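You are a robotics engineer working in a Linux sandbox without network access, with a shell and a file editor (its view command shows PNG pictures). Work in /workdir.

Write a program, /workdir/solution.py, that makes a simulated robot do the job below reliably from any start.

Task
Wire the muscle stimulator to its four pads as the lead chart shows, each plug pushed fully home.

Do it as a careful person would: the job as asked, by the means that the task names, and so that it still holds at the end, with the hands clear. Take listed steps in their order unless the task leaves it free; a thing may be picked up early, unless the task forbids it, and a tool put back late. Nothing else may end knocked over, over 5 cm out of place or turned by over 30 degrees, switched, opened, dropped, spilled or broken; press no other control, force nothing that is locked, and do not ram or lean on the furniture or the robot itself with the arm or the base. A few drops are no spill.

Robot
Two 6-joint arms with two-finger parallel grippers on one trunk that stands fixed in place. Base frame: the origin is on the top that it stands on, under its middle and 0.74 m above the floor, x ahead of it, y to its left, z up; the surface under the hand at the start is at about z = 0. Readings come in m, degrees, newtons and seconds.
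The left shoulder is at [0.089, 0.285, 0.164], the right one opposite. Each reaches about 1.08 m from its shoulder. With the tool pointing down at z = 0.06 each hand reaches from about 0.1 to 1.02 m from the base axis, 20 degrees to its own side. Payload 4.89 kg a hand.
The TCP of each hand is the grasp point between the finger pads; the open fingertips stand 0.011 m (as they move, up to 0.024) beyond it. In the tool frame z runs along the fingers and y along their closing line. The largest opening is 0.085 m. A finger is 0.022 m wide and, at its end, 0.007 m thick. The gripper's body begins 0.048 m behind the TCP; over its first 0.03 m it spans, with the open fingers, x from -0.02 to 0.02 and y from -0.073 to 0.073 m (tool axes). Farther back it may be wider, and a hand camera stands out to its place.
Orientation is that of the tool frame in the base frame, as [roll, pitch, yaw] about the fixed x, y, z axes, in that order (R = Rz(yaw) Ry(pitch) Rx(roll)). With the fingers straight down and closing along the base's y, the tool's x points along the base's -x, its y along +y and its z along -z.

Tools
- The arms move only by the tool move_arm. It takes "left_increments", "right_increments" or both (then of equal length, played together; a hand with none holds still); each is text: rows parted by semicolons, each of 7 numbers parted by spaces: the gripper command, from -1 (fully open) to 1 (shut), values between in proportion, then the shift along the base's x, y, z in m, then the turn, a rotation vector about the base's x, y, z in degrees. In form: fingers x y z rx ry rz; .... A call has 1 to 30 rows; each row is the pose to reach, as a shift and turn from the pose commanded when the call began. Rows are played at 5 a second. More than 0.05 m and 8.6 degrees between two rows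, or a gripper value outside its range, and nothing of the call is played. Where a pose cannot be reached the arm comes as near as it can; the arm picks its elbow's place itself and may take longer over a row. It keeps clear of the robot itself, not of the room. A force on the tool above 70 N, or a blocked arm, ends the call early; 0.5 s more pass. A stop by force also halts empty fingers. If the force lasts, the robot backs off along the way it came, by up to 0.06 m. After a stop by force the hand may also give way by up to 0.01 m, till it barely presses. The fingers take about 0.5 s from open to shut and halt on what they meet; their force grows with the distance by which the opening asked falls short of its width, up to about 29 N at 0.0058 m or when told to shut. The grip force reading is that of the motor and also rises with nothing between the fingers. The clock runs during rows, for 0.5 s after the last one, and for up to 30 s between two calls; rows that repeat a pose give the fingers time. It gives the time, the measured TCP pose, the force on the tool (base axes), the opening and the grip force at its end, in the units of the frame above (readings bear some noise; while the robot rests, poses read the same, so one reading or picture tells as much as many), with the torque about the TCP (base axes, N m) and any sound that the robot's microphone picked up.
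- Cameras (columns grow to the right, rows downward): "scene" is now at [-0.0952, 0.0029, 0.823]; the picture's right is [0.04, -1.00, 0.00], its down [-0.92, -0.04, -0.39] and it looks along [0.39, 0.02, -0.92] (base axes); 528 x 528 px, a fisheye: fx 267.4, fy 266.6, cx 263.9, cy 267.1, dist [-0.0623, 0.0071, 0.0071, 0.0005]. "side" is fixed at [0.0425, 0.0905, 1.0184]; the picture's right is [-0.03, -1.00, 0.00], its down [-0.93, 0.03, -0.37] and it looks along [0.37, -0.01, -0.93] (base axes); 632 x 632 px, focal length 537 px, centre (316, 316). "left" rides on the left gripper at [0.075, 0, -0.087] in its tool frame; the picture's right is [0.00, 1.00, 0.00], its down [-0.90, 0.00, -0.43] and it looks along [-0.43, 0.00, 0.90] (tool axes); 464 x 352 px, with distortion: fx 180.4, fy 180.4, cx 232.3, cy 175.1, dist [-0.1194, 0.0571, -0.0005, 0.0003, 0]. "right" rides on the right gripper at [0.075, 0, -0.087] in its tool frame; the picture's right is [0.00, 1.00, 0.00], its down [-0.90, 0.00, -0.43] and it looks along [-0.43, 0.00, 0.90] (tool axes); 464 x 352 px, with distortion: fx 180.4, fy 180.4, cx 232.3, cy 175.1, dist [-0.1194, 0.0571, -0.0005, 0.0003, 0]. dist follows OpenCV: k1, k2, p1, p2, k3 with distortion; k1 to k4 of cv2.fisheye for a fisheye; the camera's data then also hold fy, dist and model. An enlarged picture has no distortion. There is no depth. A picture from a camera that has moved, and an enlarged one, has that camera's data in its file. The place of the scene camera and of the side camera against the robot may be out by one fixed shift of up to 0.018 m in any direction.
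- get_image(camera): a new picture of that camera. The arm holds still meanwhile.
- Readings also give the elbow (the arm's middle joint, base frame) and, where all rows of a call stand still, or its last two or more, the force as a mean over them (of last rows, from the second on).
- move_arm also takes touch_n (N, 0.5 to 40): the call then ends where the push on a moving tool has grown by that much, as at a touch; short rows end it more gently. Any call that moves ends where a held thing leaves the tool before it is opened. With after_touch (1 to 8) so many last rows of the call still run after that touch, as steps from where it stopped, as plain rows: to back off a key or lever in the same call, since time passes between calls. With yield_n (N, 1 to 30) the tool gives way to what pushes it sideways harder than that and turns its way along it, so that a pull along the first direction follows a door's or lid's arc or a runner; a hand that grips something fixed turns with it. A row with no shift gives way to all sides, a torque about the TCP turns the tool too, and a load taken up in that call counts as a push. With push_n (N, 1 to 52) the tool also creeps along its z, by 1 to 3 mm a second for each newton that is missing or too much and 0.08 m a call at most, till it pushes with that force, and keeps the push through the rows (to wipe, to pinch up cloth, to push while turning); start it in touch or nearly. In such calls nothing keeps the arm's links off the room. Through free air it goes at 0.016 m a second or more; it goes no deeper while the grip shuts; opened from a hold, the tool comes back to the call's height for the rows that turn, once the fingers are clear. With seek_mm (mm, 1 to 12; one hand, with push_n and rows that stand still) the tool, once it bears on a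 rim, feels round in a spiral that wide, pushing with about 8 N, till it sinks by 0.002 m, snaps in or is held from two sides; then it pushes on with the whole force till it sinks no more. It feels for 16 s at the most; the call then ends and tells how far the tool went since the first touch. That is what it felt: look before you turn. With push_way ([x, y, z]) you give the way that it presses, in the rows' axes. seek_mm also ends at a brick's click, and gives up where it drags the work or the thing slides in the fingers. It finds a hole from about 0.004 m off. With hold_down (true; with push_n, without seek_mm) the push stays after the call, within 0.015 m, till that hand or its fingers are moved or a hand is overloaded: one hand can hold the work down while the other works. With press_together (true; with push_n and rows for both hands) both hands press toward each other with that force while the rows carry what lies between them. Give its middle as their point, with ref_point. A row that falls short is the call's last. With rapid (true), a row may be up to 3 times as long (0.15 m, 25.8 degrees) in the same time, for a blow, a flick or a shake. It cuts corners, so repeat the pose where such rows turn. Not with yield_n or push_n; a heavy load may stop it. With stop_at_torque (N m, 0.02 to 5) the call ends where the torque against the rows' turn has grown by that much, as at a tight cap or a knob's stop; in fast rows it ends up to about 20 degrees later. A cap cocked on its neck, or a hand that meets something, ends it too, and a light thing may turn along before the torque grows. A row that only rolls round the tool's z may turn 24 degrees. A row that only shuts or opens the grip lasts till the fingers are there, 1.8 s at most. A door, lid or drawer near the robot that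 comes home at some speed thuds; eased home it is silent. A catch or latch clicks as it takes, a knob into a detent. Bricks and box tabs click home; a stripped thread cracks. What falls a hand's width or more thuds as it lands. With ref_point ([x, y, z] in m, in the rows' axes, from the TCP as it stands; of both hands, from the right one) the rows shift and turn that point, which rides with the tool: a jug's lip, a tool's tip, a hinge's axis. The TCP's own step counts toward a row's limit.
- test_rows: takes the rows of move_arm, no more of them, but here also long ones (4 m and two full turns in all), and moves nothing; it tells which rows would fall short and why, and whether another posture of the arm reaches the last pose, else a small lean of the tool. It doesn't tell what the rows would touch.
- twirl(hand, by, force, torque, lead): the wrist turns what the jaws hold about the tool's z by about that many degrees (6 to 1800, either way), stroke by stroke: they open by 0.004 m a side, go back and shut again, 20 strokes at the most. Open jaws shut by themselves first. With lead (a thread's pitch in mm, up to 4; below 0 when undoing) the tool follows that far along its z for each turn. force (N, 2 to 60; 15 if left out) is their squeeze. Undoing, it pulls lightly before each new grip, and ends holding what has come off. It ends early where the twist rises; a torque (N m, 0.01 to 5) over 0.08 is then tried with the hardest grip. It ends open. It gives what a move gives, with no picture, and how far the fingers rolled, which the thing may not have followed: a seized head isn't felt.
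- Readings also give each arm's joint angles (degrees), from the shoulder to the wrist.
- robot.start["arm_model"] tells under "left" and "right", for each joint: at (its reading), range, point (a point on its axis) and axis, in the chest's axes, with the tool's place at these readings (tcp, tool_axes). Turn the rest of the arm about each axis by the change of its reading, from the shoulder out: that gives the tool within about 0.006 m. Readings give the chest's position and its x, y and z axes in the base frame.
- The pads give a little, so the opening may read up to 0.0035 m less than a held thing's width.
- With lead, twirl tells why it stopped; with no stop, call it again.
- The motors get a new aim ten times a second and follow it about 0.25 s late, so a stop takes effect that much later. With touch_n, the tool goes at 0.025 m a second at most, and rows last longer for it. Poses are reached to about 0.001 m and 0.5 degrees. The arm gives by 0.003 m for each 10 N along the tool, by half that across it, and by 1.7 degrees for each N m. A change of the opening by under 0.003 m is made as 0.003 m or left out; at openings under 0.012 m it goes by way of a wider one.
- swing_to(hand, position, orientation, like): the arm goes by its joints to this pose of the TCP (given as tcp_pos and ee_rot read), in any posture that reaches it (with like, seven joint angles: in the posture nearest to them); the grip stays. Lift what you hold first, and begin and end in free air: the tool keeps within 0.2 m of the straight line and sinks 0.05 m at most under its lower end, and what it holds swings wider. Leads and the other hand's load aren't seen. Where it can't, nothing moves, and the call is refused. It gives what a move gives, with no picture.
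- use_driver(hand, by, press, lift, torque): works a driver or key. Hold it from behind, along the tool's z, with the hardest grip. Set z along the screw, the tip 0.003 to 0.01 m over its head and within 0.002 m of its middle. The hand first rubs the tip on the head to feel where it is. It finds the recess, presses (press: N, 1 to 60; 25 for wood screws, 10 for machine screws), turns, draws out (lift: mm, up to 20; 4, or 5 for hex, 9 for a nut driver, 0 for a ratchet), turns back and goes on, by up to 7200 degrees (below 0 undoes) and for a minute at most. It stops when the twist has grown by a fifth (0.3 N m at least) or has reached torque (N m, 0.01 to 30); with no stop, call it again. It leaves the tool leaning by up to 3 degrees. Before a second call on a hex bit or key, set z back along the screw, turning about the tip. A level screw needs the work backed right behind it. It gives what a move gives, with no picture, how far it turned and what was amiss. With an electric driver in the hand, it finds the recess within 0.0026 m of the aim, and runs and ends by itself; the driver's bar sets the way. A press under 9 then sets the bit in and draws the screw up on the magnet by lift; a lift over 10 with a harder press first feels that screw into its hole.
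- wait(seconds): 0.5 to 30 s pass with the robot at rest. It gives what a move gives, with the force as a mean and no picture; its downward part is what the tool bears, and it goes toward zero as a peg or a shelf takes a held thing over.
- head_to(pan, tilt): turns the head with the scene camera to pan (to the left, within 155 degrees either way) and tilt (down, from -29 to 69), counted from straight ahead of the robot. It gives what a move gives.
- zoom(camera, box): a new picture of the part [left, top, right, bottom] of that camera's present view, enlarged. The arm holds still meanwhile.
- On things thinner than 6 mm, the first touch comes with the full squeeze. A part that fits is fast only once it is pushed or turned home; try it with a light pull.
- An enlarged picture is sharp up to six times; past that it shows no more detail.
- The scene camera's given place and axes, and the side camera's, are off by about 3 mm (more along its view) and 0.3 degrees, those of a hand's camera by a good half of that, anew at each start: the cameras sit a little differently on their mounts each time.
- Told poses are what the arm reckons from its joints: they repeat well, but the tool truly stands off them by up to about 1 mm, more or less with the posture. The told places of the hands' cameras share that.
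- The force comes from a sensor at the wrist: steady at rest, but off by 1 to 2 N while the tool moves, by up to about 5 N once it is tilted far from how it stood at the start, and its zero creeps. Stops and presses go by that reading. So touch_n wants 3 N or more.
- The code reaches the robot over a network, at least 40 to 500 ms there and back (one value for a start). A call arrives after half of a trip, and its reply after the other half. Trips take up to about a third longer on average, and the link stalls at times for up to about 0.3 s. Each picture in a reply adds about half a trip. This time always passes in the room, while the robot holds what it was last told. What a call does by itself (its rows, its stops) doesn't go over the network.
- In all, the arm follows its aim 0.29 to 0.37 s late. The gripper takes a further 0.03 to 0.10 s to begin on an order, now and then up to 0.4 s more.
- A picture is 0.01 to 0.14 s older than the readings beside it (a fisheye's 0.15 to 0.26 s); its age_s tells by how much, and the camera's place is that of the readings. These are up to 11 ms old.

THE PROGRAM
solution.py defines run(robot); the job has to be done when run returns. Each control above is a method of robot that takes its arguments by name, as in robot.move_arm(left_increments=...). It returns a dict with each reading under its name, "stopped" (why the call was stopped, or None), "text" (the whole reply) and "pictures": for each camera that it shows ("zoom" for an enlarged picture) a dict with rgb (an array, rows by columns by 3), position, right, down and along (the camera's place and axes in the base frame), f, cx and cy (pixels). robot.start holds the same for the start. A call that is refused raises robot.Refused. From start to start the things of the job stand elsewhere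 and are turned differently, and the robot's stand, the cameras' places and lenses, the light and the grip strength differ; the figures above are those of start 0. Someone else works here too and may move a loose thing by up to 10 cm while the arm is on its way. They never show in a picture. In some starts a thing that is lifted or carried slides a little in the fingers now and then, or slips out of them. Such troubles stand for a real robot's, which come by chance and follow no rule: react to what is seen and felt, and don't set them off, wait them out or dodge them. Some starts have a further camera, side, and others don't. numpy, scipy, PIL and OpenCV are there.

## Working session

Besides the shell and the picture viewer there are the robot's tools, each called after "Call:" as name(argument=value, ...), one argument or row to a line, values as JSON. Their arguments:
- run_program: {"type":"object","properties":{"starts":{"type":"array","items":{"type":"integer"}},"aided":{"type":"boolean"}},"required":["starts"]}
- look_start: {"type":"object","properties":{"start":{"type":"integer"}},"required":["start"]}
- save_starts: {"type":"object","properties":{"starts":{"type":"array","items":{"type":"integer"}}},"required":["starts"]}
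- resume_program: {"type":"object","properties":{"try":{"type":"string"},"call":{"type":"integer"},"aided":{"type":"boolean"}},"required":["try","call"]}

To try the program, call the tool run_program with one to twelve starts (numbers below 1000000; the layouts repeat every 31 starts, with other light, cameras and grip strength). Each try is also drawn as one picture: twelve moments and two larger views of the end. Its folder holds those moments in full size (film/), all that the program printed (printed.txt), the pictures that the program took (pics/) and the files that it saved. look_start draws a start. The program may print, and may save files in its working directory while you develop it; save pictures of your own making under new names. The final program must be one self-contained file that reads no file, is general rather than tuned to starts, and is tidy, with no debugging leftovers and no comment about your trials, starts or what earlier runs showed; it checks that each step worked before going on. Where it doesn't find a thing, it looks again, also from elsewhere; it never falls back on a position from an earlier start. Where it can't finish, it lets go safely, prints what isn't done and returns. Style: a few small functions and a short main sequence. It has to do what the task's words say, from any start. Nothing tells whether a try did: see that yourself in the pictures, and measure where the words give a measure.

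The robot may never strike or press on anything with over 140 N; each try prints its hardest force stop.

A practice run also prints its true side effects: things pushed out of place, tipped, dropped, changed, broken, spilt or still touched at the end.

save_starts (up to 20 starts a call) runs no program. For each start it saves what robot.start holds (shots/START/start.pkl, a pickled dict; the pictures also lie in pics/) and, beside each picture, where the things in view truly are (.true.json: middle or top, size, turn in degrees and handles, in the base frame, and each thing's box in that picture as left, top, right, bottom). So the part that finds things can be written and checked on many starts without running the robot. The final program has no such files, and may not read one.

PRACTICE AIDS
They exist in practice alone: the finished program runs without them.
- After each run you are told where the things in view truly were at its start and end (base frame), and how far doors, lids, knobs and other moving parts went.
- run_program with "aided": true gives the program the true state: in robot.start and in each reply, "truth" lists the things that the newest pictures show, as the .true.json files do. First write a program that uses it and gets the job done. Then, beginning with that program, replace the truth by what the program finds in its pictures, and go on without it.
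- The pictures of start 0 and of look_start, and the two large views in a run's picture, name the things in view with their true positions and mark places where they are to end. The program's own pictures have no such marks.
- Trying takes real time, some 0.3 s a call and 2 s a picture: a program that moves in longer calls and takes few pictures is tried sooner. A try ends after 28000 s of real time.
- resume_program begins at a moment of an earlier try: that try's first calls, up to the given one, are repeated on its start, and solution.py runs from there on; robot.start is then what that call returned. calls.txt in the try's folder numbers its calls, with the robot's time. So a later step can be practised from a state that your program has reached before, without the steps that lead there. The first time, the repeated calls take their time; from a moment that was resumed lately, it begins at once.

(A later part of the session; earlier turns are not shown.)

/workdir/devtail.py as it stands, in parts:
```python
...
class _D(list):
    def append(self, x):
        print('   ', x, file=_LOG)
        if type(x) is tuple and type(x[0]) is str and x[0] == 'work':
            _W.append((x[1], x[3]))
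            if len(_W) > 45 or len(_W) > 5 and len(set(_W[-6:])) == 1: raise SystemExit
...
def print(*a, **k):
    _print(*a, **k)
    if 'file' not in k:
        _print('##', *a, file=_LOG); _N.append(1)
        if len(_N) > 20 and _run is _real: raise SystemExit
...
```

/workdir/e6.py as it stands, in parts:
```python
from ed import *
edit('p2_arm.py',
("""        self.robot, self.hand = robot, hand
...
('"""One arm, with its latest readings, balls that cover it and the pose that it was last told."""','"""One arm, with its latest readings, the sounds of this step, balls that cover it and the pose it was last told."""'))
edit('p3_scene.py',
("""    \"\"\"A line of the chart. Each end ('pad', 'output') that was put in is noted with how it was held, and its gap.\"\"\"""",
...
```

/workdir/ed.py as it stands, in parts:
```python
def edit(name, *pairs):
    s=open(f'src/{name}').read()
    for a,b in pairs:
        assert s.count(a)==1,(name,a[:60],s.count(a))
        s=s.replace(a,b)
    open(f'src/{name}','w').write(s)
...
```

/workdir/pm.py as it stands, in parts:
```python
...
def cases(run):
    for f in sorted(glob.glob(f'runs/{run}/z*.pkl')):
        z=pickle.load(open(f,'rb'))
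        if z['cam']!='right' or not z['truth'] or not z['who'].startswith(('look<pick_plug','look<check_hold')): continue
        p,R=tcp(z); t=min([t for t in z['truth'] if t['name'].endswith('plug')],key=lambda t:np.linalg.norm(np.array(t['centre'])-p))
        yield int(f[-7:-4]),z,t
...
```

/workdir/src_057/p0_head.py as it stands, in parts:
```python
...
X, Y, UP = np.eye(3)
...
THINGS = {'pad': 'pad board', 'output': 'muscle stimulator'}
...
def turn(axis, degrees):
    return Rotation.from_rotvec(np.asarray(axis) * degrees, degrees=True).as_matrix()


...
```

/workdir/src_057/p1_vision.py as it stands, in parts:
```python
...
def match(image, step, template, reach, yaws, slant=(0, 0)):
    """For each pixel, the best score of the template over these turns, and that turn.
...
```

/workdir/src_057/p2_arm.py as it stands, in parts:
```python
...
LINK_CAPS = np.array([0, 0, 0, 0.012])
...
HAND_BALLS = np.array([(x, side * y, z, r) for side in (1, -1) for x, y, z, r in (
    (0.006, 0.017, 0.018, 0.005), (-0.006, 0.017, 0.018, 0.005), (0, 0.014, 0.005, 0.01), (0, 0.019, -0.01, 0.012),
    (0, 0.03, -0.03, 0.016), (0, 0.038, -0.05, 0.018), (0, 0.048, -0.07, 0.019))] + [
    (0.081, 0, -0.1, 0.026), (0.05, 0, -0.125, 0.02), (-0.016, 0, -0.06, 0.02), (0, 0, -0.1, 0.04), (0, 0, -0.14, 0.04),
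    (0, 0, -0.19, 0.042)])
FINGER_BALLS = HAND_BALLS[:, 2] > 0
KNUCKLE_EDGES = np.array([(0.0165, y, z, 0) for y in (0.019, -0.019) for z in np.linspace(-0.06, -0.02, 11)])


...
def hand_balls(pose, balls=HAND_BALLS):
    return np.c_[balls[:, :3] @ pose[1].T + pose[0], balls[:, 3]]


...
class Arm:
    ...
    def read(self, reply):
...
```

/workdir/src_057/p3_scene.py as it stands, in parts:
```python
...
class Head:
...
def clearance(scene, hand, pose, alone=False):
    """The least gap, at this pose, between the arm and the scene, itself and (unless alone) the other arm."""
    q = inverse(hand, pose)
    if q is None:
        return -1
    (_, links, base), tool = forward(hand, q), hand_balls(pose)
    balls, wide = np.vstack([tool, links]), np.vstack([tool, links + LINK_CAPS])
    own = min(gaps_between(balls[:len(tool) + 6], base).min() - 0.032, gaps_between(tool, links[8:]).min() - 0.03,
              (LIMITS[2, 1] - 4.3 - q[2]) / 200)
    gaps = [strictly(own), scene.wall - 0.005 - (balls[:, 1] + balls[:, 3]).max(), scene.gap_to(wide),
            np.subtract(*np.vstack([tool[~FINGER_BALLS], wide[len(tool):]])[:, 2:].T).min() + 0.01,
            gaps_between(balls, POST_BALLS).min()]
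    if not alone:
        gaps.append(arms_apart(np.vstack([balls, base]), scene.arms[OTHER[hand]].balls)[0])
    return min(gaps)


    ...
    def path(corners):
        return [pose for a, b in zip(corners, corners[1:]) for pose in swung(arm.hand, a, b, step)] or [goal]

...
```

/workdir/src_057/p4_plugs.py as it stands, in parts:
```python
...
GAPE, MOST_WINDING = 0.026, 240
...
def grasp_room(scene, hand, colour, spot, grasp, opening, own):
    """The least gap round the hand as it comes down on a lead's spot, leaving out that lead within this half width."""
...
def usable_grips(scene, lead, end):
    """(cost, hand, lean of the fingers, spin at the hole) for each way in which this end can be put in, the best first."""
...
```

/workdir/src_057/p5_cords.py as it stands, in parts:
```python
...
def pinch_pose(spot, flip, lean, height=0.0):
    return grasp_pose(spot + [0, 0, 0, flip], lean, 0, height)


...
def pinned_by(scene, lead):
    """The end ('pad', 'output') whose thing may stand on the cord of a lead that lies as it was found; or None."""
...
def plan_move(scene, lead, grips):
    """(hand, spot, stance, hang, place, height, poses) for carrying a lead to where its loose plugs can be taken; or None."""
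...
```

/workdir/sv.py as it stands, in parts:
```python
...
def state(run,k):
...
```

View /workdir/v/m.png

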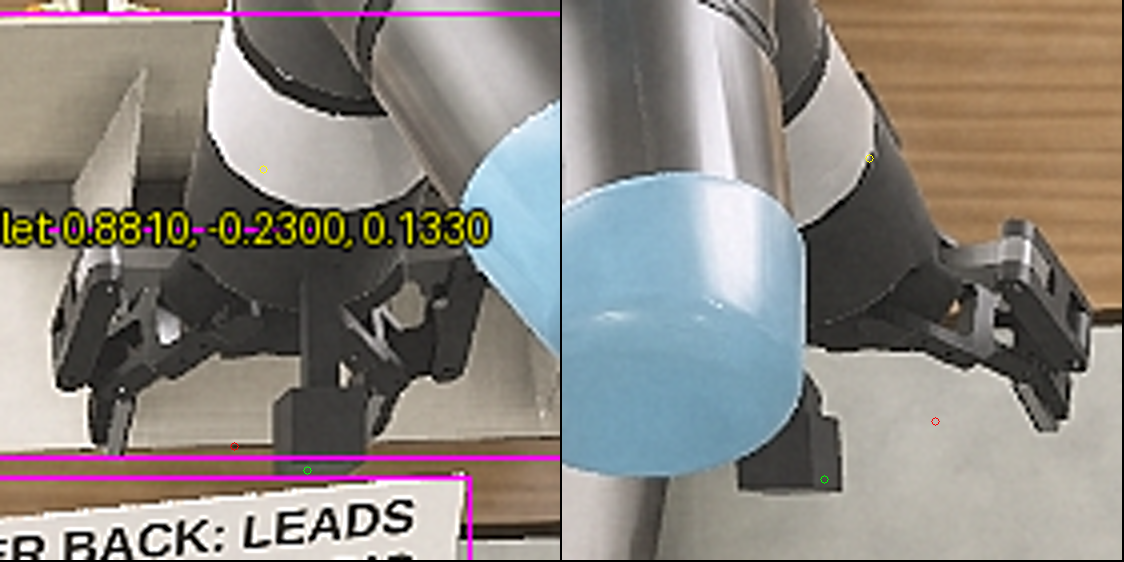

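```bash
cd /workdir && cat > q.py <<'EOF'
from tv import *
import re,os
HEEL=np.array([[-0.047,0,-0.098,0.015]])
for run in sorted(os.listdir('runs')):
    if run<'030' or not os.path.exists(f'runs/{run}/log.txt'): continue
    L=open(f'runs/{run}/log.txt').read().split('\n'); cases=[]; end=None
    for i,l in enumerate(L):
        if "'work'" in l: end='output' if "('output', " in l else None
        if "('flat'" in l and end and 'take_aim' in L[i-1]: cases.append((i,np.array(eval(re.search(r'array\((\[.*\])\)',l).group(1)))))
    if not cases: continue
    for i,l in enumerate(L):
        m=re.match(r'(\d+) t\d+ (\S+) ([lr]) \[(.*?)\] \[(.*?)\]',l)
        if not m or not (m.group(2).startswith(('grip<take','bear_down')) or 'in the way' in L[i+1]): continue
        p=np.array(m.group(4).split(),float); R=Rotation.from_euler('xyz',eval(m.group(5)),degrees=True).as_matrix()
        case=min(cases,key=lambda c:abs(c[0]-i))[1]
        b=hand_balls((p,R),HEEL)[0]; u=(b[:3]-case[:3])@turn(UP,case[3])
        d=np.linalg.norm(np.maximum([abs(u[0])-0.055,abs(u[1])-0.1,b[2]-0.075],0))-b[3]
        if d<0.006: print(run,m.group(1),m.group(2)[:22],m.group(5),round(d*1e3),'STOP' if 'in the way' in L[i+1] else '', 'slid' if any('slide_back' in x for x in L[i:] if "'work'" in x) else '')
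EOF
python q.py
```

```text
030_start5 481 grip<take<pinch 180, -35, 158 -1  
030_start5 508 grip<take<pinch -180, -35, 164 0  
030_start5 674 come_down<pinch<tug_co -180, -35, 157 0 STOP 
030_start5 689 grip<take<pinch -180, -35, 170 -4  
033_start9 33 grip<take<pinch 180, -35, 167 5  
034_start9 34 grip<take<pinch 180, -35, 167 5  
034_start9 429 come_down<pick_plug<pl 180, -36, 67 2 STOP 
034_start9 443 come_down<pick_plug<pl -180, -36, 67 3 STOP 
047_start107 65 come_down<pinch<move_l 180, -35, 163 0 STOP 
052_start138 108 grip<take<pinch -180, -35, 163 -5  
052_start138 527 come_down<pinch<move_l 180, -35, 151 1 STOP 
052_start138 556 come_down<pinch<move_l 180, -35, 174 1 STOP 
054_start169 77 grip<take<pinch 180, -35, 163 -8  
057_start42 31 come_down<pinch<move_l 180, -35, 167 1 STOP 
057_start42 42 come_down<pinch<move_l 180, -35, 167 1 STOP 
057_start42 53 come_down<pinch<move_l -180, -35, 167 1 STOP 
057_start42 64 come_down<pinch<move_l 180, -35, 167 1 STOP 
057_start42 357 come_down<pinch<move_l 180, -34, 147 2 STOP 
057_start42 369 come_down<pinch<move_l 180, -35, 147 1 STOP 
057_start42 386 come_down<pinch<move_l 180, -35, 167 1 STOP 
057_start42 398 come_down<pinch<move_l -180, -35, 167 1 STOP 
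057_start42 415 come_down<pinch<move_l -180, -35, 147 1 STOP 
```

```bash
cd /workdir && cat > q.py <<'EOF'
from ed import *
edit('p2_arm.py',('''FINGER_BALLS = HAND_BALLS[:, 2] > 0
''','''FINGER_BALLS = HAND_BALLS[:, 2] > 0
HEEL = np.array([[-0.046, 0, -0.098, 0.014]])  # It stands out from the hand's back, opposite the camera.
'''))
edit('p3_scene.py',("np.vstack([tool, links + LINK_CAPS])","np.vstack([tool, hand_balls(pose, HEEL), links + LINK_CAPS])"))
EOF
python q.py; cat > q.py <<'EOF'
from sv import *
import sys
np.set_printoptions(precision=3,suppress=True)
for run in sys.argv[1:]:
    L=[l for l in open(f'runs/{run}/log.txt').read().split('\n') if "'work'" in l]
    k=[i for i,l in enumerate(L) if 'move_lead' in l][0]+1; colour=L[k-1].split("'")[3]
    sc,pics=state(run,k); lead=[l for l in sc.leads if l.colour==colour][0]; t0=time.time()
    grips={e:usable_grips(sc,lead,e) for e in THINGS}
    c=plan_move(sc,lead,grips); print(run,k,colour,pinned_by(sc,lead),c and c[:5],round(time.time()-t0,1))
    if c:
        hand,spot=c[:2]
        for spot in sc.plugs[colour]:
          for tw in (-20,0,20): print('   ',spot,tw,[round(1e3*grasp_room(sc,hand,colour,spot,pinch_pose(spot,tw,lean),GAPE,0.011)) for lean in (0,10,20,24,28,32,35)])
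EOF
python q.py 057_start42 047_start107 052_start138 054_start169 046_start76
```

```text
057_start42 1 green output None 3.6
047_start107 2 red pad ('right', array([ 0.148,  0.139,  0.   , 40.   ]), (0, 0), np.float64(0.03664119074241175), array([ 0.14 ,  0.035,  0.   , 90.   ])) 5.1
    [  0.145   0.084   0.    210.   ] -20 [29, 33, 33, 33, 33, 32, 32]
    [  0.145   0.084   0.    210.   ] 0 [14, 32, 33, 33, 33, 32, 32]
    [  0.145   0.084   0.    210.   ] 20 [-5, 25, 22, 21, 20, 18, 17]
    [  0.121   0.123   0.    210.   ] -20 [-5, -1, 2, 4, 5, 7, 8]
    [  0.121   0.123   0.    210.   ] 0 [32, 33, 33, 33, 33, 32, 32]
    [  0.121   0.123   0.    210.   ] 20 [24, 33, 33, 33, 33, 32, 32]
052_start138 2 red pad ('left', array([ 0.159,  0.16 ,  0.   , 90.   ]), (0, 0), np.float64(0.05787710710133301), array([ 0.14 ,  0.035,  0.   , 90.   ])) 5.8
    [  0.121   0.123   0.    210.   ] -20 [32, 33, 33, 33, 33, 32, 32]
    [  0.121   0.123   0.    210.   ] 0 [32, 28, 25, 25, 26, 27, 29]
    [  0.121   0.123   0.    210.   ] 20 [24, 18, 1, -25, -51, -70, -80]
    [  0.147   0.085   0.    210.   ] -20 [-5, -2, 1, 2, 3, 4, 5]
    [  0.147   0.085   0.    210.   ] 0 [16, 33, 33, 33, 33, 32, 32]
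    [  0.147   0.085   0.    210.   ] 20 [0, 31, 28, 26, 21, 18, 15]
054_start169 3 red pad ('left', array([ 0.161,  0.163,  0.   , 90.   ]), (0, 0), np.float64(0.05892376028750344), array([ 0.14 ,  0.035,  0.   , 90.   ])) 6.1
    [  0.147   0.085   0.    210.   ] -20 [-5, -1, 2, 4, 5, 7, 8]
    [  0.147   0.085   0.    210.   ] 0 [16, 33, 33, 33, 33, 32, 32]
    [  0.147   0.085   0.    210.   ] 20 [0, 31, 28, 26, 21, 18, 15]
    [  0.123   0.124   0.    210.   ] -20 [32, 33, 33, 33, 33, 32, 32]
    [  0.123   0.124   0.    210.   ] 0 [32, 28, 25, 25, 26, 27, 29]
    [  0.123   0.124   0.    210.   ] 20 [25, 17, 1, -26, -51, -69, -79]
046_start76 2 red pad ('right', array([ 0.151,  0.144,  0.   , 40.   ]), (0, 0), np.float64(0.03664119074241175), array([ 0.165,  0.01 ,  0.   , 15.   ])) 5.4
    [  0.148   0.088   0.    210.   ] -20 [-5, -2, 1, 2, 3, 4, 5]
    [  0.148   0.088   0.    210.   ] 0 [19, 33, 33, 33, 33, 32, 32]
    [  0.148   0.088   0.    210.   ] 20 [0, 31, 28, 27, 25, 24, 23]
    [  0.124   0.127   0.    210.   ] -20 [-5, -1, 2, 4, 5, 7, 8]
    [  0.124   0.127   0.    210.   ] 0 [32, 33, 33, 33, 33, 32, 32]
    [  0.124   0.127   0.    210.   ] 20 [0, 31, 28, 27, 25, 24, 23]
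```

```bash
cd /workdir; wc -l src/*.py; cat q.py; cat src/p5_cords.py
```

```text
    93 src/p0_head.py
   385 src/p1_vision.py
   202 src/p2_arm.py
   384 src/p3_scene.py
   515 src/p4_plugs.py
   451 src/p5_cords.py
   147 src/p6_main.py
  2177 total
from sv import *
import sys
np.set_printoptions(precision=3,suppress=True)
for run in sys.argv[1:]:
    L=[l for l in open(f'runs/{run}/log.txt').read().split('\n') if "'work'" in l]
    k=[i for i,l in enumerate(L) if 'move_lead' in l][0]+1; colour=L[k-1].split("'")[3]
    sc,pics=state(run,k); lead=[l for l in sc.leads if l.colour==colour][0]; t0=time.time()
    grips={e:usable_grips(sc,lead,e) for e in THINGS}
    c=plan_move(sc,lead,grips); print(run,k,colour,pinned_by(sc,lead),c and c[:5],round(time.time()-t0,1))
    if c:
        hand,spot=c[:2]
        for spot in sc.plugs[colour]:
          for tw in (-20,0,20): print('   ',spot,tw,[round(1e3*grasp_room(sc,hand,colour,spot,pinch_pose(spot,tw,lean),GAPE,0.011)) for lean in (0,10,20,24,28,32,35)])


# ---------------------------------------------------------------- moving things out of the way

PINCH, GYRATION, FORECOURT = 0.02, 0.075, (-0.18, -0.05, -0.11, 0.11)
FEET = [(SHOULDER * mirror * [1, 1, 0], 0.075) for mirror in MIRROR.values()] + [(0.02 * X, 0.045)]


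def pinch_pose(spot, flip, lean, height=0.0):
    return grasp_pose(spot + [0, 0, 0, flip], lean, 0, height)


def is_plug(scene, lead, spot):
    return any(spot is plug for plug in scene.plugs[lead.colour])


def tip_pose(case, hand, stance, height):
    """TCP pose with one tip of the shut fingers this high over the stimulator's end on this hand's side."""
    side, (twist, lean, roll) = -MIRROR[hand][1], stance
    inward = heading(case[3] - side * 90)
    R = turn(inward, roll) @ turn(np.cross(inward, UP), lean) @ tool_axes(heading(case[3] + twist), -UP, 0)
    tip = R @ [-PAD_HALF * np.sign(R[2, 0].round(2)), -0.007 * np.sign(R[2, 1]), FINGERTIP]
    return placed(case, [0, side * (CASE[3] - 0.008 - lean / 8000), CASE_TOP + height]) - tip, R


def tip_options(scene, hand):
    """Costs and stances for tipping the stimulator with this hand, and the balls that then cover its arm."""
    found = []
    for stance in product((0, 180), (20, 35, 50), (0, -25, 25)):
        pose = tip_pose(scene.poses['output'], hand, stance, 0.02)
        if can_bear(scene, hand, pose) and clearance(scene, hand, shifted(pose, 0.08 * UP), alone=True) > 0.002:
            found.append(((stance[1] + abs(stance[2])) / 5000, stance, arm_balls(hand, inverse(hand, pose))))
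    return found


def lifting(hand, grasp, height=0.35):
    """Poses that draw the fingers back from a pinch, then raise them upright and clear of the arm's own base."""
    clear, top, base = backed(grasp, 0.09), at_height(grasp[0][:2], height), SHOULDER * MIRROR[hand]
    top[0] = max(top[0], base[0] + np.sqrt(max(0.27 ** 2 - (top[1] - base[1]) ** 2, 0)))
    upright = tool_axes(np.cross(UP, grasp[1][:, 1]), -UP, 0)
    return straight(grasp, clear, 0.03) + straight(clear, (top, upright), 0.03)


def pinches(scene, lead, places, onward, tipper=None):
    """Unlike ways (hand, spot, stance, note) of taking a lead at one of the (cost, spot, note) places, the best first.

    The hand also needs room at the poses that onward gives for it. If a hand has to tip the stimulator meanwhile,
    the other one takes the lead and leaves it room.
    """
    hands, tips = ([OTHER[tipper]], tip_options(scene, tipper)) if tipper else (MIRROR, [])
    stances = list(product((0, 180), (0, -20, 20), (0, -20, 20, -35, 35)))
    options = [(cost + (abs(lean) + abs(twist)) / 4000 + 0.004 * (spot[1] * MIRROR[hand][1] > 0.15)
                + 0.02 * setbacks_at(lead, spot), (hand, spot, (flip + twist, lean), note))
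               for (cost, spot, note), hand, (flip, twist, lean) in product(places, hands, stances)
               if setbacks_at(lead, spot) < 2]

    def gap(option):
        hand, spot, stance, note = option
        grasp, widths = pinch_pose(spot, *stance), (GAPE, 0.011) if is_plug(scene, lead, spot) else (PINCH, 0.006)
        least = grasp_room(scene, hand, lead.colour, spot, grasp, *widths)
        if least <= -0.002:
            return least
        poses = onward(hand, grasp, note)
        return min(least, room(scene, hand, *poses), 0.008 + arm_gaps(tips, hand, [grasp, *poses]).max() if tipper else 1)

    def alike(a, b):
        return a[0] == b[0] and near(a[1], [b[1]], 0.04) and heading(a[1][3] + a[2][0]) @ heading(b[1][3] + b[2][0]) > 0
    while choice := best_of(options, gap, least=-0.002):
        yield choice
        options = [pair for pair in options if not alike(pair[1], choice)]


def pinch(arm, scene, lead, spot, stance):
    """Take a lead between the fingertips. A plug keeps them too far apart to catch another cord as well."""
    thick = is_plug(scene, lead, spot)
    arm.opening = GAPE if thick else PINCH
    travel(arm, scene, backed(pinch_pose(spot, *stance), 0.09))
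    if thick:
        spot = sight(arm, lead.colour, spot, PLUG_RADIUS, partial(find_plugs, least=0.45))
    else:
        spot = sight(arm, lead.colour, spot, 0.0015, partial(find_cord, apart=0.003))
    come_down(arm, scene, pinch_pose(spot, *stance, -0.001), 0.0105)
    middle, others = spot[:3] + 0.003 * UP, [colour for colour in HUES if colour != lead.colour]
    if not thick and cord_beside(arm.look(middle, 4.5), middle, heading(spot[3] + stance[0]), others,
                                 (-0.016, 0.013), (0, PINCH / 2)):
        raise Trouble('another cord lies between the fingers')
    arm.take(scene.anchor(lead))
    if not 0.0012 < arm.width < 0.0135:
        raise Trouble('it is not in the fingers')
    arm.play([shifted(arm.told, 0.005 * UP)])


def pinned_by(scene, lead):
    """The end ('pad', 'output') whose thing may stand on the cord of a lead that lies as it was found; or None."""
    if lead.moved or lead.seated:
        return None
    hidden = scene.cover('output')
    onward = [(spot[:3] + t * heading(spot[3]))[:2] for spot in scene.cords[lead.colour] if near(spot, hidden, 0.025)
              for t in np.linspace(-0.12, 0.12, 25)]
    marks, case = scene.marks[lead.colour], hidden if lead.snags else footprint(scene.poses['output'], CASE)
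    if near(np.vstack([marks, *onward]), case, 0.008).any():
        return 'output'
    return 'pad' if near(marks, footprint(scene.poses['pad'], BOARD), 0.008).any() else None


def must_go(scene, lead):
    """Whether a loose lead lies under something, or where the hands need room before the outputs."""
    before = footprint(scene.poses['output'], FORECOURT)
    return bool(pinned_by(scene, lead)) or not lead.seated and near(scene.marks[lead.colour], before, 0.005).sum() > 50


def along_cord(start, spots, longest, limit):
    """The length of the shortest chain of links, each about in line with the cord, from a start to each spot."""
    poses = np.array([start, *spots])
    links = poses[:, None, :2] - poses[:, :2]
    lengths, yaws = np.linalg.norm(links, axis=-1), np.radians(poses[:, 3])
    askew = abs(links[..., 0] * np.cos(yaws) + links[..., 1] * np.sin(yaws)) < 0.75 * lengths
    askew[0] &= np.isfinite(start[3])
    return dijkstra(lengths * ~(askew | askew.T) * (lengths < longest), indices=0, limit=limit)[1:]


def loose_end_places(scene, lead):
    """(cost, spot, hang) for lifting a half-wired lead; hang is the most cord that can lie beyond the spot."""
    spots, plugs, anchor = scene.cords[lead.colour], scene.plugs[lead.colour], scene.anchor(lead)
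    runs = 0.85 * along_cord(np.r_[scene.shadow(anchor), 0, np.nan], spots, 0.1, CORD)
    hangs = CORD - np.where(np.isfinite(runs), runs, distance_to(np.reshape(spots, (-1, 4)), [anchor]))
    for plug in plugs:
        hangs = np.minimum(hangs, 0.02 + along_cord(np.r_[placed(plug, -0.02 * X), plug[3]], spots, 0.032, 0.14))
    return [(0, plug, 0) for plug in plugs] + [(0.01 + hang / 6, spot, hang) for spot, hang in zip(spots, hangs) if hang < 0.3]


def lift_places(scene, lead, pinned):
    """(cost, spot, hang) for lifting a loose lead: mid-cord, but close to a plug if it has to be drawn from under something."""
    marks, plugs = scene.marks[lead.colour], scene.plugs[lead.colour]
    ends, places = [placed(plug, 0.005 * X)[:2] for plug in plugs] or [marks[marks[:, 0].argmin()]], []
    for spot in scene.cords[lead.colour] + plugs:
        hang = min(distance_to(spot, ends), CORD / 2)
        if not pinned:
            places.append(((CORD / 2 - hang) / 5, spot, hang))
        elif hang < 0.13:
            places.append(((abs(hang - 0.04) + abs(spot[1] - scene.poses[pinned][1])) / 5, spot, hang))
    return places


def free_places(scene, lead, length, farthest):
    """(cost, place) pairs: free places for the plugs of a lead whose cord is laid out along the place's heading."""
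    hard = np.vstack([scene.clutter] + [ring(foot, radius, 24)[0][:, :2] for foot, radius in FEET]
                     + [footprint(scene.poses[end], box)[:, :2] for end, (box, _) in SHAPES.items()])
    soft = np.vstack([marks for colour, marks in scene.marks.items() if colour != lead.colour]
                     + [footprint(scene.poses['output'], FORECOURT)[:, :2]] * (not lead.seated))
    xy = grid((0.14, -0.34), (0.56, 0.9), 0.025).reshape(-1, 2)
    yaws = np.arange(-180, 180, 15) if lead.seated else np.arange(-120, 121, 15)
    hole, costs = scene.hole(lead, next(iter(lead.seated), 'pad'))[0][:2], []
    far = np.linalg.norm(xy - hole, axis=1)
    parking = np.inf if not must_go(scene, lead) else 0.02 if scene.lies_away(lead) and not lead.moved else 0.15
    detour = np.where((far < farthest) & (scene.by_the_board(xy) | bool(lead.seated)), 0, parking)
    for yaw in yaws:
        if lead.seated:  # The cord should run on toward its seated end, and not double back over the plug.
            course = (1 - unit(hole - xy) @ heading(yaw)[:2]) / 30 + np.maximum(0.27 - far, 0) / 6
        else:
            course = np.maximum(far - 0.25, 0) / 10 + abs(yaw) / 30000
        line = xy[:, None] + np.linspace(-0.035, length + 0.02, 10)[:, None] * heading(yaw)[:2]
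        gaps = [distance_to(line, points, 0.1) for points in (hard, soft)]
        plugs, cord = np.minimum(*gaps)[:, :3].min(1), gaps[0].min(1)
        surveyed = inside(line[..., 0], line[..., 1], (0.07, 0.64, -0.46, min(scene.wall, 1) - 0.05)).all(1)
        costs.append(np.where((plugs > 0.025) & (cord > 0.015) & surveyed, detour, np.inf)
                     + np.maximum(0.075 - plugs, 0) + np.maximum(0.06 - cord, 0) / 2
                     + np.maximum(0.04 - gaps[1], 0).mean(1) / 3 + course)
    return sorted([(row[k], np.r_[spot, 0, yaws[k]]) for spot, row in zip(xy, np.transpose(costs))
                   for k in row.argsort()[:7:2] if row[k] < np.inf], key=lambda pair: pair[0])


def takeable(scene, place, grips):
    """The share of the plugs that one of these grips could take, of those that come to lie about at this place."""
    plugs = [place + [*aside * heading(place[3] + 90), 180 + twist]
             for aside, twist in ((-0.03, -33), (0.03, -16), (0, 0), (-0.03, 16), (0.03, 33))]
    return np.mean([any(winding(plug, hand, lean, final) < MOST_WINDING - 10
                        and all(clearance(scene, hand, backed(plug_grasp(plug, lean), back)) > 0.003 for back in (0, 0.09))
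                        for _, hand, lean, final in grips) for plug in plugs])


def landings(scene, lead, grips, start, places):
    """(cost, place) pairs: of the free places, some good ones near the start where the lead's plugs could be taken."""
    found = []
    for cost, place in places:
        if len(found) > 40 and cost > sorted(pair[0] for pair in found)[20]:
            break
        shares = np.array([takeable(scene, place, choices) for choices in grips.values()])
        tried = sum(near(place, [other], 0.06) and heading(place[3]) @ heading(other[3]) > 0.85 for other in lead.landings)
        if shares[0]:
            found.append((cost + 0.06 * (1 - shares).sum() + 0.03 * tried + distance_to(place, [start]) / 60, place))
    return found


def laying(drop):
    """The hand's way, from the place where a hanging plug is set down, that lays out the cord above it."""
    if drop < 0.35:
        return np.array([[0, 0, drop + 0.04], [drop + 0.02, 0, 0.034 if drop else 0.028]])
    return np.array([[0, 0.03, drop + 0.04], [0.22, 0.03, drop - 0.18], [0.22, -0.03, drop - 0.23], [CORD - drop, -0.03, 0.036]])


def leashed(poses, anchor, reach):
    """The poses, each drawn toward the anchor, if there is one, till it is within this reach."""
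    if anchor is None:
        return poses
    return [(anchor + (p - anchor) * min(reach / np.linalg.norm(p - anchor), 1), R) for p, R in poses]


def skirting(hand, corners):
    """Poses from corner to corner that go round the arm's own shoulder, close to which it cannot follow them."""
    line = [corners[0]]
    for p, R in (pose for a, b in zip(corners, corners[1:]) for pose in straight(a, b, 0.025)):
        out = (p - SHOULDER * MIRROR[hand]) * [1, 1, 0]
        line += straight(line[-1], (p + max(0.19 - np.linalg.norm(out), 0) * unit(out), R), 0.03)
    return line[1:]


def plan_carry(scene, lead, grips, hand, spot, stance, hang):
    """A place where a pinched lead's plugs can be taken, how high to lift it, and poses that lay it out there; or None."""
    grasp, anchor, reach = pinch_pose(spot, *stance), scene.anchor(lead), CORD - hang - 0.04
    drop = min(hang, 0.14) if lead.seated else CORD - hang
    tops = leashed([lifting(hand, grasp, z)[-1] for z in (min(drop + 0.21, 0.62), min(drop + 0.15, 0.54), 0.35)], anchor, reach)
    top, steps = next((pose for pose in tops if clearance(scene, hand, pose) > 0), tops[-1]), laying(drop)
    plug = min(scene.plugs[lead.colour], key=lambda plug: distance_to(spot, [plug]), default=None)
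    if plug is None or hang > 0.15:
        sides = {90: 0, -90: 0}
    else:
        ahead = heading(plug[3]) if plug is spot else plug[:3] - spot[:3]
        facing = 180 * int(ahead @ heading(spot[3] + stance[0]) > 0)
        sides = {facing: 0} if hang < 0.02 else {facing: 0, facing - 45: 0.003, facing + 45: 0.003, 90: 0.01, -90: 0.01}

    def corners(place, side):
        R = tool_axes(heading(place[3] + side), -UP, 0)
        return leashed([(p, R) for p in placed(place, [[*steps[0, :2], min(top[0][2], 0.54)], *steps])], anchor, reach)

    def poses(option):
        return skirting(hand, [top, *corners(*option)])
    farthest = np.sqrt(max(reach ** 2 - drop ** 2, 0.22 ** 2)) if lead.seated else 1
    places = (pair for pair in free_places(scene, lead, steps[:, 0].max(), min(farthest, 0.42))
              if any(room(scene, hand, *corners(pair[1], side)) > 0.002 for side in sides))
    choice = best_of([(cost + sides[side] + abs((place[3] + side - spot[3] - stance[0] + 180) % 360 - 180) / 30000, (place, side))
                      for cost, place in landings(scene, lead, grips, spot, places) for side in sides],
                     lambda option: room(scene, hand, *poses(option)[::-2]))
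    DEBUG.append(('landing', hand, spot, stance, hang, choice))
    return choice and (choice[0], top[0][2], poses(choice))


def plan_move(scene, lead, grips):
    """(hand, spot, stance, hang, place, height, poses) for carrying a lead to where its loose plugs can be taken; or None."""
    marks, pinned, anchor = scene.marks[lead.colour], pinned_by(scene, lead), scene.anchor(lead)
    if not len(marks):
        raise Trouble('it is not in view')
    places = loose_end_places(scene, lead) if lead.seated else lift_places(scene, lead, pinned)
    tipper = 'right' if marks[:, 1].mean() > scene.poses['output'][1] else 'left'

    def onward(hand, grasp, hang):
        return leashed(lifting(hand, grasp, 0.25 if lead.seated else 0.35)[::-3], anchor, CORD - hang)
    for choice in islice(pinches(scene, lead, places, onward, tipper if pinned == 'output' else None), 5):
        if carrying := plan_carry(scene, lead, grips, *choice):
            return *choice, *carrying
    return None


def tip_up(arm, scene, stroke):
    """Bear on the stimulator's end on this arm's side and draw it outward, so that its other end comes up."""
    options, lifter = tip_options(scene, arm.hand), scene.arms[OTHER[arm.hand]]
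    gaps = arm_gaps(options, lifter.hand, [lifter.pose, *lifting(lifter.hand, lifter.pose)[::-3]])
    choice = best_of([(cost, (stance, gap)) for (cost, stance, _), gap in zip(options, gaps)], lambda option: option[1],
                     least=-0.012)
    if choice is None:
        raise Trouble('there is no room to tip the stimulator off it')
    arm.opening = 0
    travel(arm, scene, tip_pose(scene.poses['output'], arm.hand, choice[0], 0.1), least=-0.012)
    with suppress(Trouble):  # The other hand may hide it.
        locate(scene, 'output', arm.look(placed(scene.poses['output'], 0.04 * UP), 1.25))
    arm.bracing, inward = True, MIRROR[arm.hand][1] * heading(scene.poses['output'][3] + 90)
    for inset in (0, 0.005, 0.01):
        arm.go(shifted(tip_pose(scene.poses['output'], arm.hand, choice[0], 0.02), inset * inward), 0.02)
        bear_down(arm, 52)
        arm.play(straight(arm.told, shifted(arm.told, -stroke * inward), 0.002))
        if arm.force[2] > 25:
            return -stroke * inward
        arm.go(shifted(arm.told, 0.05 * UP), 0.02)
    raise Trouble('the finger slips off the stimulator')


def move_lead(scene, lead, hand, spot, stance, hang, place, height, path):
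    """Lift a lead, feeling whether it snags, and carry it to where its plugs can be taken."""
    arm, helper, tries = scene.arms[hand], scene.arms[OTHER[hand]], min(lead.snags, 2)
    pinned = pinned_by(scene, lead) == 'output'
    pinch(arm, scene, lead, spot, stance)
    drag = tip_up(helper, scene, 0.02 + 0.003 * tries) if pinned else None
    feel = {'touch_n': 5 + tries} if pinned or tries or lead.seated or is_plug(scene, lead, spot) else {}
    free = arm.play(leashed(lifting(hand, arm.told, height), arm.anchor, CORD - hang), 6, **feel)
    if not free:
        lead.snags += 1
        arm.play(straight(arm.told, shifted(arm.taken_at, 0.015 * UP), 0.02), touch_n=6)
        let_go(arm, GAPE)
    if pinned:
        helper.play(straight(helper.told, shifted(helper.told, -0.75 * drag), 0.002))
        ease_off(helper)
        retire(helper, scene)
    if not free:
        raise Trouble('it does not come up freely')
    arm.follow(straight(arm.told, path[0], 0.025) + path[1:], **feel if lead.seated and hang else {})
    lead.moved = True
    lead.landings.append(place)
    let_go(arm, GAPE)


def lies_at_foot(scene, lead):
    """Whether a lead lies against a foot of the robot, close to it or where the foot hides it."""
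    feet = [(scene.shadow(np.linspace(foot, foot + height * UP, 8)), radius + margin)
            for (foot, radius), (height, margin) in product(FEET, [(0.07, 0.037), (0.14, 0.02)])]
    return any(near(scene.marks[lead.colour], *foot).sum() > 5 for foot in feet)


def hover_views(scene, place):
    """Two pictures of a place from a hand that hovers over it, from sides unlike each other's and the head's."""
    def hover(yaw):
        return at_height(place[:2], 0.22) - 0.04 * heading(yaw), tool_axes(heading(yaw), -UP, 0)
    options = [(heading(yaw)[:2] @ unit(scene.eye[:2] - place[:2]) / 100, (hand, hover(yaw - 55), hover(yaw + 55)))
               for hand, yaw in product(MIRROR, range(0, 360, 20))]
    if (choice := best_of(options, lambda option: room(scene, *option))) is None:
        raise Trouble('there is no room to look at it')
    arm, pics = scene.arms[choice[0]], []
    arm.opening = PINCH
    for pose in choice[1:]:
        travel(arm, scene, pose)
        pics.append(arm.look(at_height(place[:2], 0.04), 1.3))
    retire(arm, scene)
    return pics


def in_space(scene, colour, pics):
    """A lead's marks, each raised along the head camera's ray to where these pictures show the cord too, or else NaN."""
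    shares = np.linspace(0, 0.16, 100)[:, None]
    rays = (1 - shares) * at_height(scene.marks[colour], 0)[:, None] + shares * scene.eye
    seen = np.min([sample(cv2.dilate(tint(log_colours(pic), colour), np.ones((4, 4))), project(pic, rays)) for pic in pics], 0)
    best = ndimage.gaussian_filter1d(np.minimum(seen, 0.6), 2).argmax(1)
    return np.where(seen.max(1, keepdims=True) > 0.4, rays[range(len(rays)), best], np.nan)


def arched_places(scene, lead, pad, far):
    """(cost, spot, length) for pinching a cord that runs from its pad to a far point, about this length of it from the pad."""
    if not (spots := scene.cords[lead.colour]):
        raise Trouble('it is not in view')
    runs = 0.85 * np.nan_to_num(along_cord(np.r_[scene.shadow(pad), 0, np.nan], spots, 0.1, CORD), posinf=0)
    costs = abs(runs - (CORD - np.linalg.norm(pad - far)) / 2) / 5 + [0.01 * setbacks_at(lead, spot) for spot in spots]
    pics, places = hover_views(scene, 0.7 * spots[costs.argmin()][:3] + 0.3 * pad), []
    cords = {colour: in_space(scene, colour, pics) for colour in HUES if len(scene.marks[colour])}
    others = np.nan_to_num(np.vstack([-UP] + [cords[colour] for colour in cords if colour != lead.colour]), nan=-1)
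    for spot, length, cost in zip(spots, runs, costs):
        points = cords[lead.colour][near(scene.marks[lead.colour], [spot], 0.015)]
        points = points[np.isfinite(points[:, 0])]
        if len(points) > 25:
            middle = np.median(points, 0)
            _, spread, (way, _) = np.linalg.svd(points[:, :2] - middle[:2], full_matrices=False)
            crowding = max(0.03 - distance_to(middle, others[others[:, 2] > middle[2] - 0.02]), 0)
            pose = np.r_[middle[:2], max(middle[2] - 0.014, 0), np.degrees(np.arctan2(way[1], way[0]))]
            places.append((cost + points[:, 2].std() + spread[1] / spread[0] / 50 + crowding, pose,
                           max(length, np.linalg.norm(middle - pad))))
    return places


def plan_draw(scene, lead, pad, far, hand, grasp, length):
    """Poses that take a pinched cord over its pad plug and down beyond it, away from the robot; or None."""
    away, (start, R) = unit(unit((pad - far) * [1, 1, 0]) + 0.7 * X), grasp
    rest = max(CORD - length - 0.04, np.linalg.norm(start - far)) if 'output' in lead.seated else np.inf

    def poses(goal):
        corners = start, at_height(0.8 * start[:2] + 0.2 * goal[:2], 0.13), at_height(goal[:2], 0.13), goal
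        return leashed(leashed(through([(p, R) for p in corners], 0.005), far, rest), pad, length + 0.02)
    options = [(abs(veer) / 5000 + z / 5, at_height(pad[:2], z) + max(length - 0.05, 0.05) * turn(UP, veer) @ away)
               for veer, z in product(range(-60, 61, 20), (0.045, 0.07, 0.11))]
    goal = best_of(options, lambda goal: room(scene, hand, *poses(goal)[:8:-6]))
    DEBUG.append(('draw', hand, grasp[0], length, goal))
    return None if goal is None else poses(goal)


def plan_tug(scene, lead):
    """(hand, grasp, poses) for drawing a cord that sits in its pad away from where its other end is."""
    ends, marks = [scene.seated_body(lead, end, BODY + SLEEVE)[-1] for end in THINGS], scene.marks[lead.colour]
    if 'output' not in lead.seated and len(marks):
        ends[1] = at_height(marks[distance_to(marks, ends[:1]).argmax()], 0)
    options = [(cost + abs(lean) / 4000, (hand, pinch_pose(spot, flip, lean), length)) for (cost, spot, length), hand, flip, lean
               in product(arched_places(scene, lead, *ends), MIRROR, (0, 180), (0, -20, 20))]
    while choice := best_of(options, lambda way: room(scene, way[0], shifted(way[1], 0.012 * UP), backed(way[1], 0.09))):
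        hand, grasp, _ = choice
        if path := plan_draw(scene, lead, *ends, *choice):
            return hand, grasp, path
        options = [(cost, way) for cost, way in options if way[0] != hand or rows_apart(way[1], grasp, 0.008) > 4]
    raise Trouble('there is no room to take it')


def tug_cord(scene, lead):
    """Draw a cord out beyond its pad, gently enough to leave its plugs in."""
    lead.tugs += 1
    hand, grasp, path = plan_tug(scene, lead)
    arm = scene.arms[hand]
    lead.setbacks.append(scene.shadow(grasp[0]))
    arm.opening = GAPE
    travel(arm, scene, backed(grasp, 0.09))
    come_down(arm, scene, grasp, 0.0105)
    arm.grip(0)
    if not 0.0006 < arm.width < 0.008:
        raise Trouble('it is not in the fingers')
    arm.play(path, 30, touch_n=4)
    let_go(arm)


def slid(case, aside, stroke):
    """Where a push on the stimulator's front, this far left of its middle, takes it."""
    turning = -stroke * aside / (GYRATION ** 2 + aside ** 2)
    return case + np.r_[(stroke + turning * aside) * heading(case[3]), np.degrees(turning)]


def plan_slide(scene):
    """(hand, pose, stroke) for sliding the stimulator back a little, if no hand fits between it and the robot.

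    Its outer end, which has nothing behind it, should go farthest. The inner hand lies along its front and cannot turn it.
    """
    case, first, options = scene.poses['output'], scene.first.poses['output'], []
    way, outer = heading(case[3]), np.sign(case[1] - scene.poses['pad'][1])
    blockers = np.vstack([scene.clutter, footprint(scene.poses['pad'], BOARD)[:, :2]])
    wanted = 0.245 - distance_to(placed(case, SOCKETS), [foot for foot, _ in FEET]).min()
    for hand, aside, stroke in product(MIRROR, outer * np.array([0.02, 0.04, 0.055, 0.07]), np.linspace(0.01, 0.06, 11)):
        end = slid(case, aside * (MIRROR[hand][1] != outer), stroke)
        turned = abs(end[3] - first[3]) + abs(end[3] - case[3])  # It may turn more than foreseen.
        if wanted < max(stroke, 0.024) or not near(end, [first], 0.044) or turned > 25 \
                or near(footprint(end, CASE), blockers, 0.003).any():
            continue
        outcome = abs(end[3] + 7 * outer) / 1000 - (end - case)[:3] @ way / 3 + abs(aside) / 50
        for lean, tilt, before in product((12, 7), range(-70, 71, 10), (0.03, 0.016)):
            R = tool_axes(way, turn(way, tilt) @ -UP, lean)
            pose = placed(case, [CASE[0] - before, aside, 0.042]) - R @ [PAD_HALF, 0, FINGERTIP], R
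            options.append((outcome + abs(tilt) / 20000 - lean / 3000 - before / 3, (hand, pose, stroke)))
    return best_of(options, lambda option: room(scene, option[0], option[1], backed(option[1], 0.06)), 0.01, -0.005)


def slide_back(scene, lead, hand, pose, stroke):
    """Feel for the stimulator's front with shut fingers, and push it back by this stroke."""
    arm, way = scene.arms[hand], heading(scene.poses['output'][3])
    arm.opening = 0
    lead.slides += 1
    travel(arm, scene, backed(pose, 0.06), least=-0.01)
    arm.go(pose, 0.02, touch_n=6)
    arm.play(straight(arm.told, shifted(arm.told, 0.06 * way), 0.003), touch_n=4)
    if 'force' not in (arm.stopped or ''):
        raise Trouble('the stimulator is not where it was')
    arm.go(shifted(arm.told, (stroke + 0.002) * (way + 0.1 * UP)), 0.003, touch_n=35)
```

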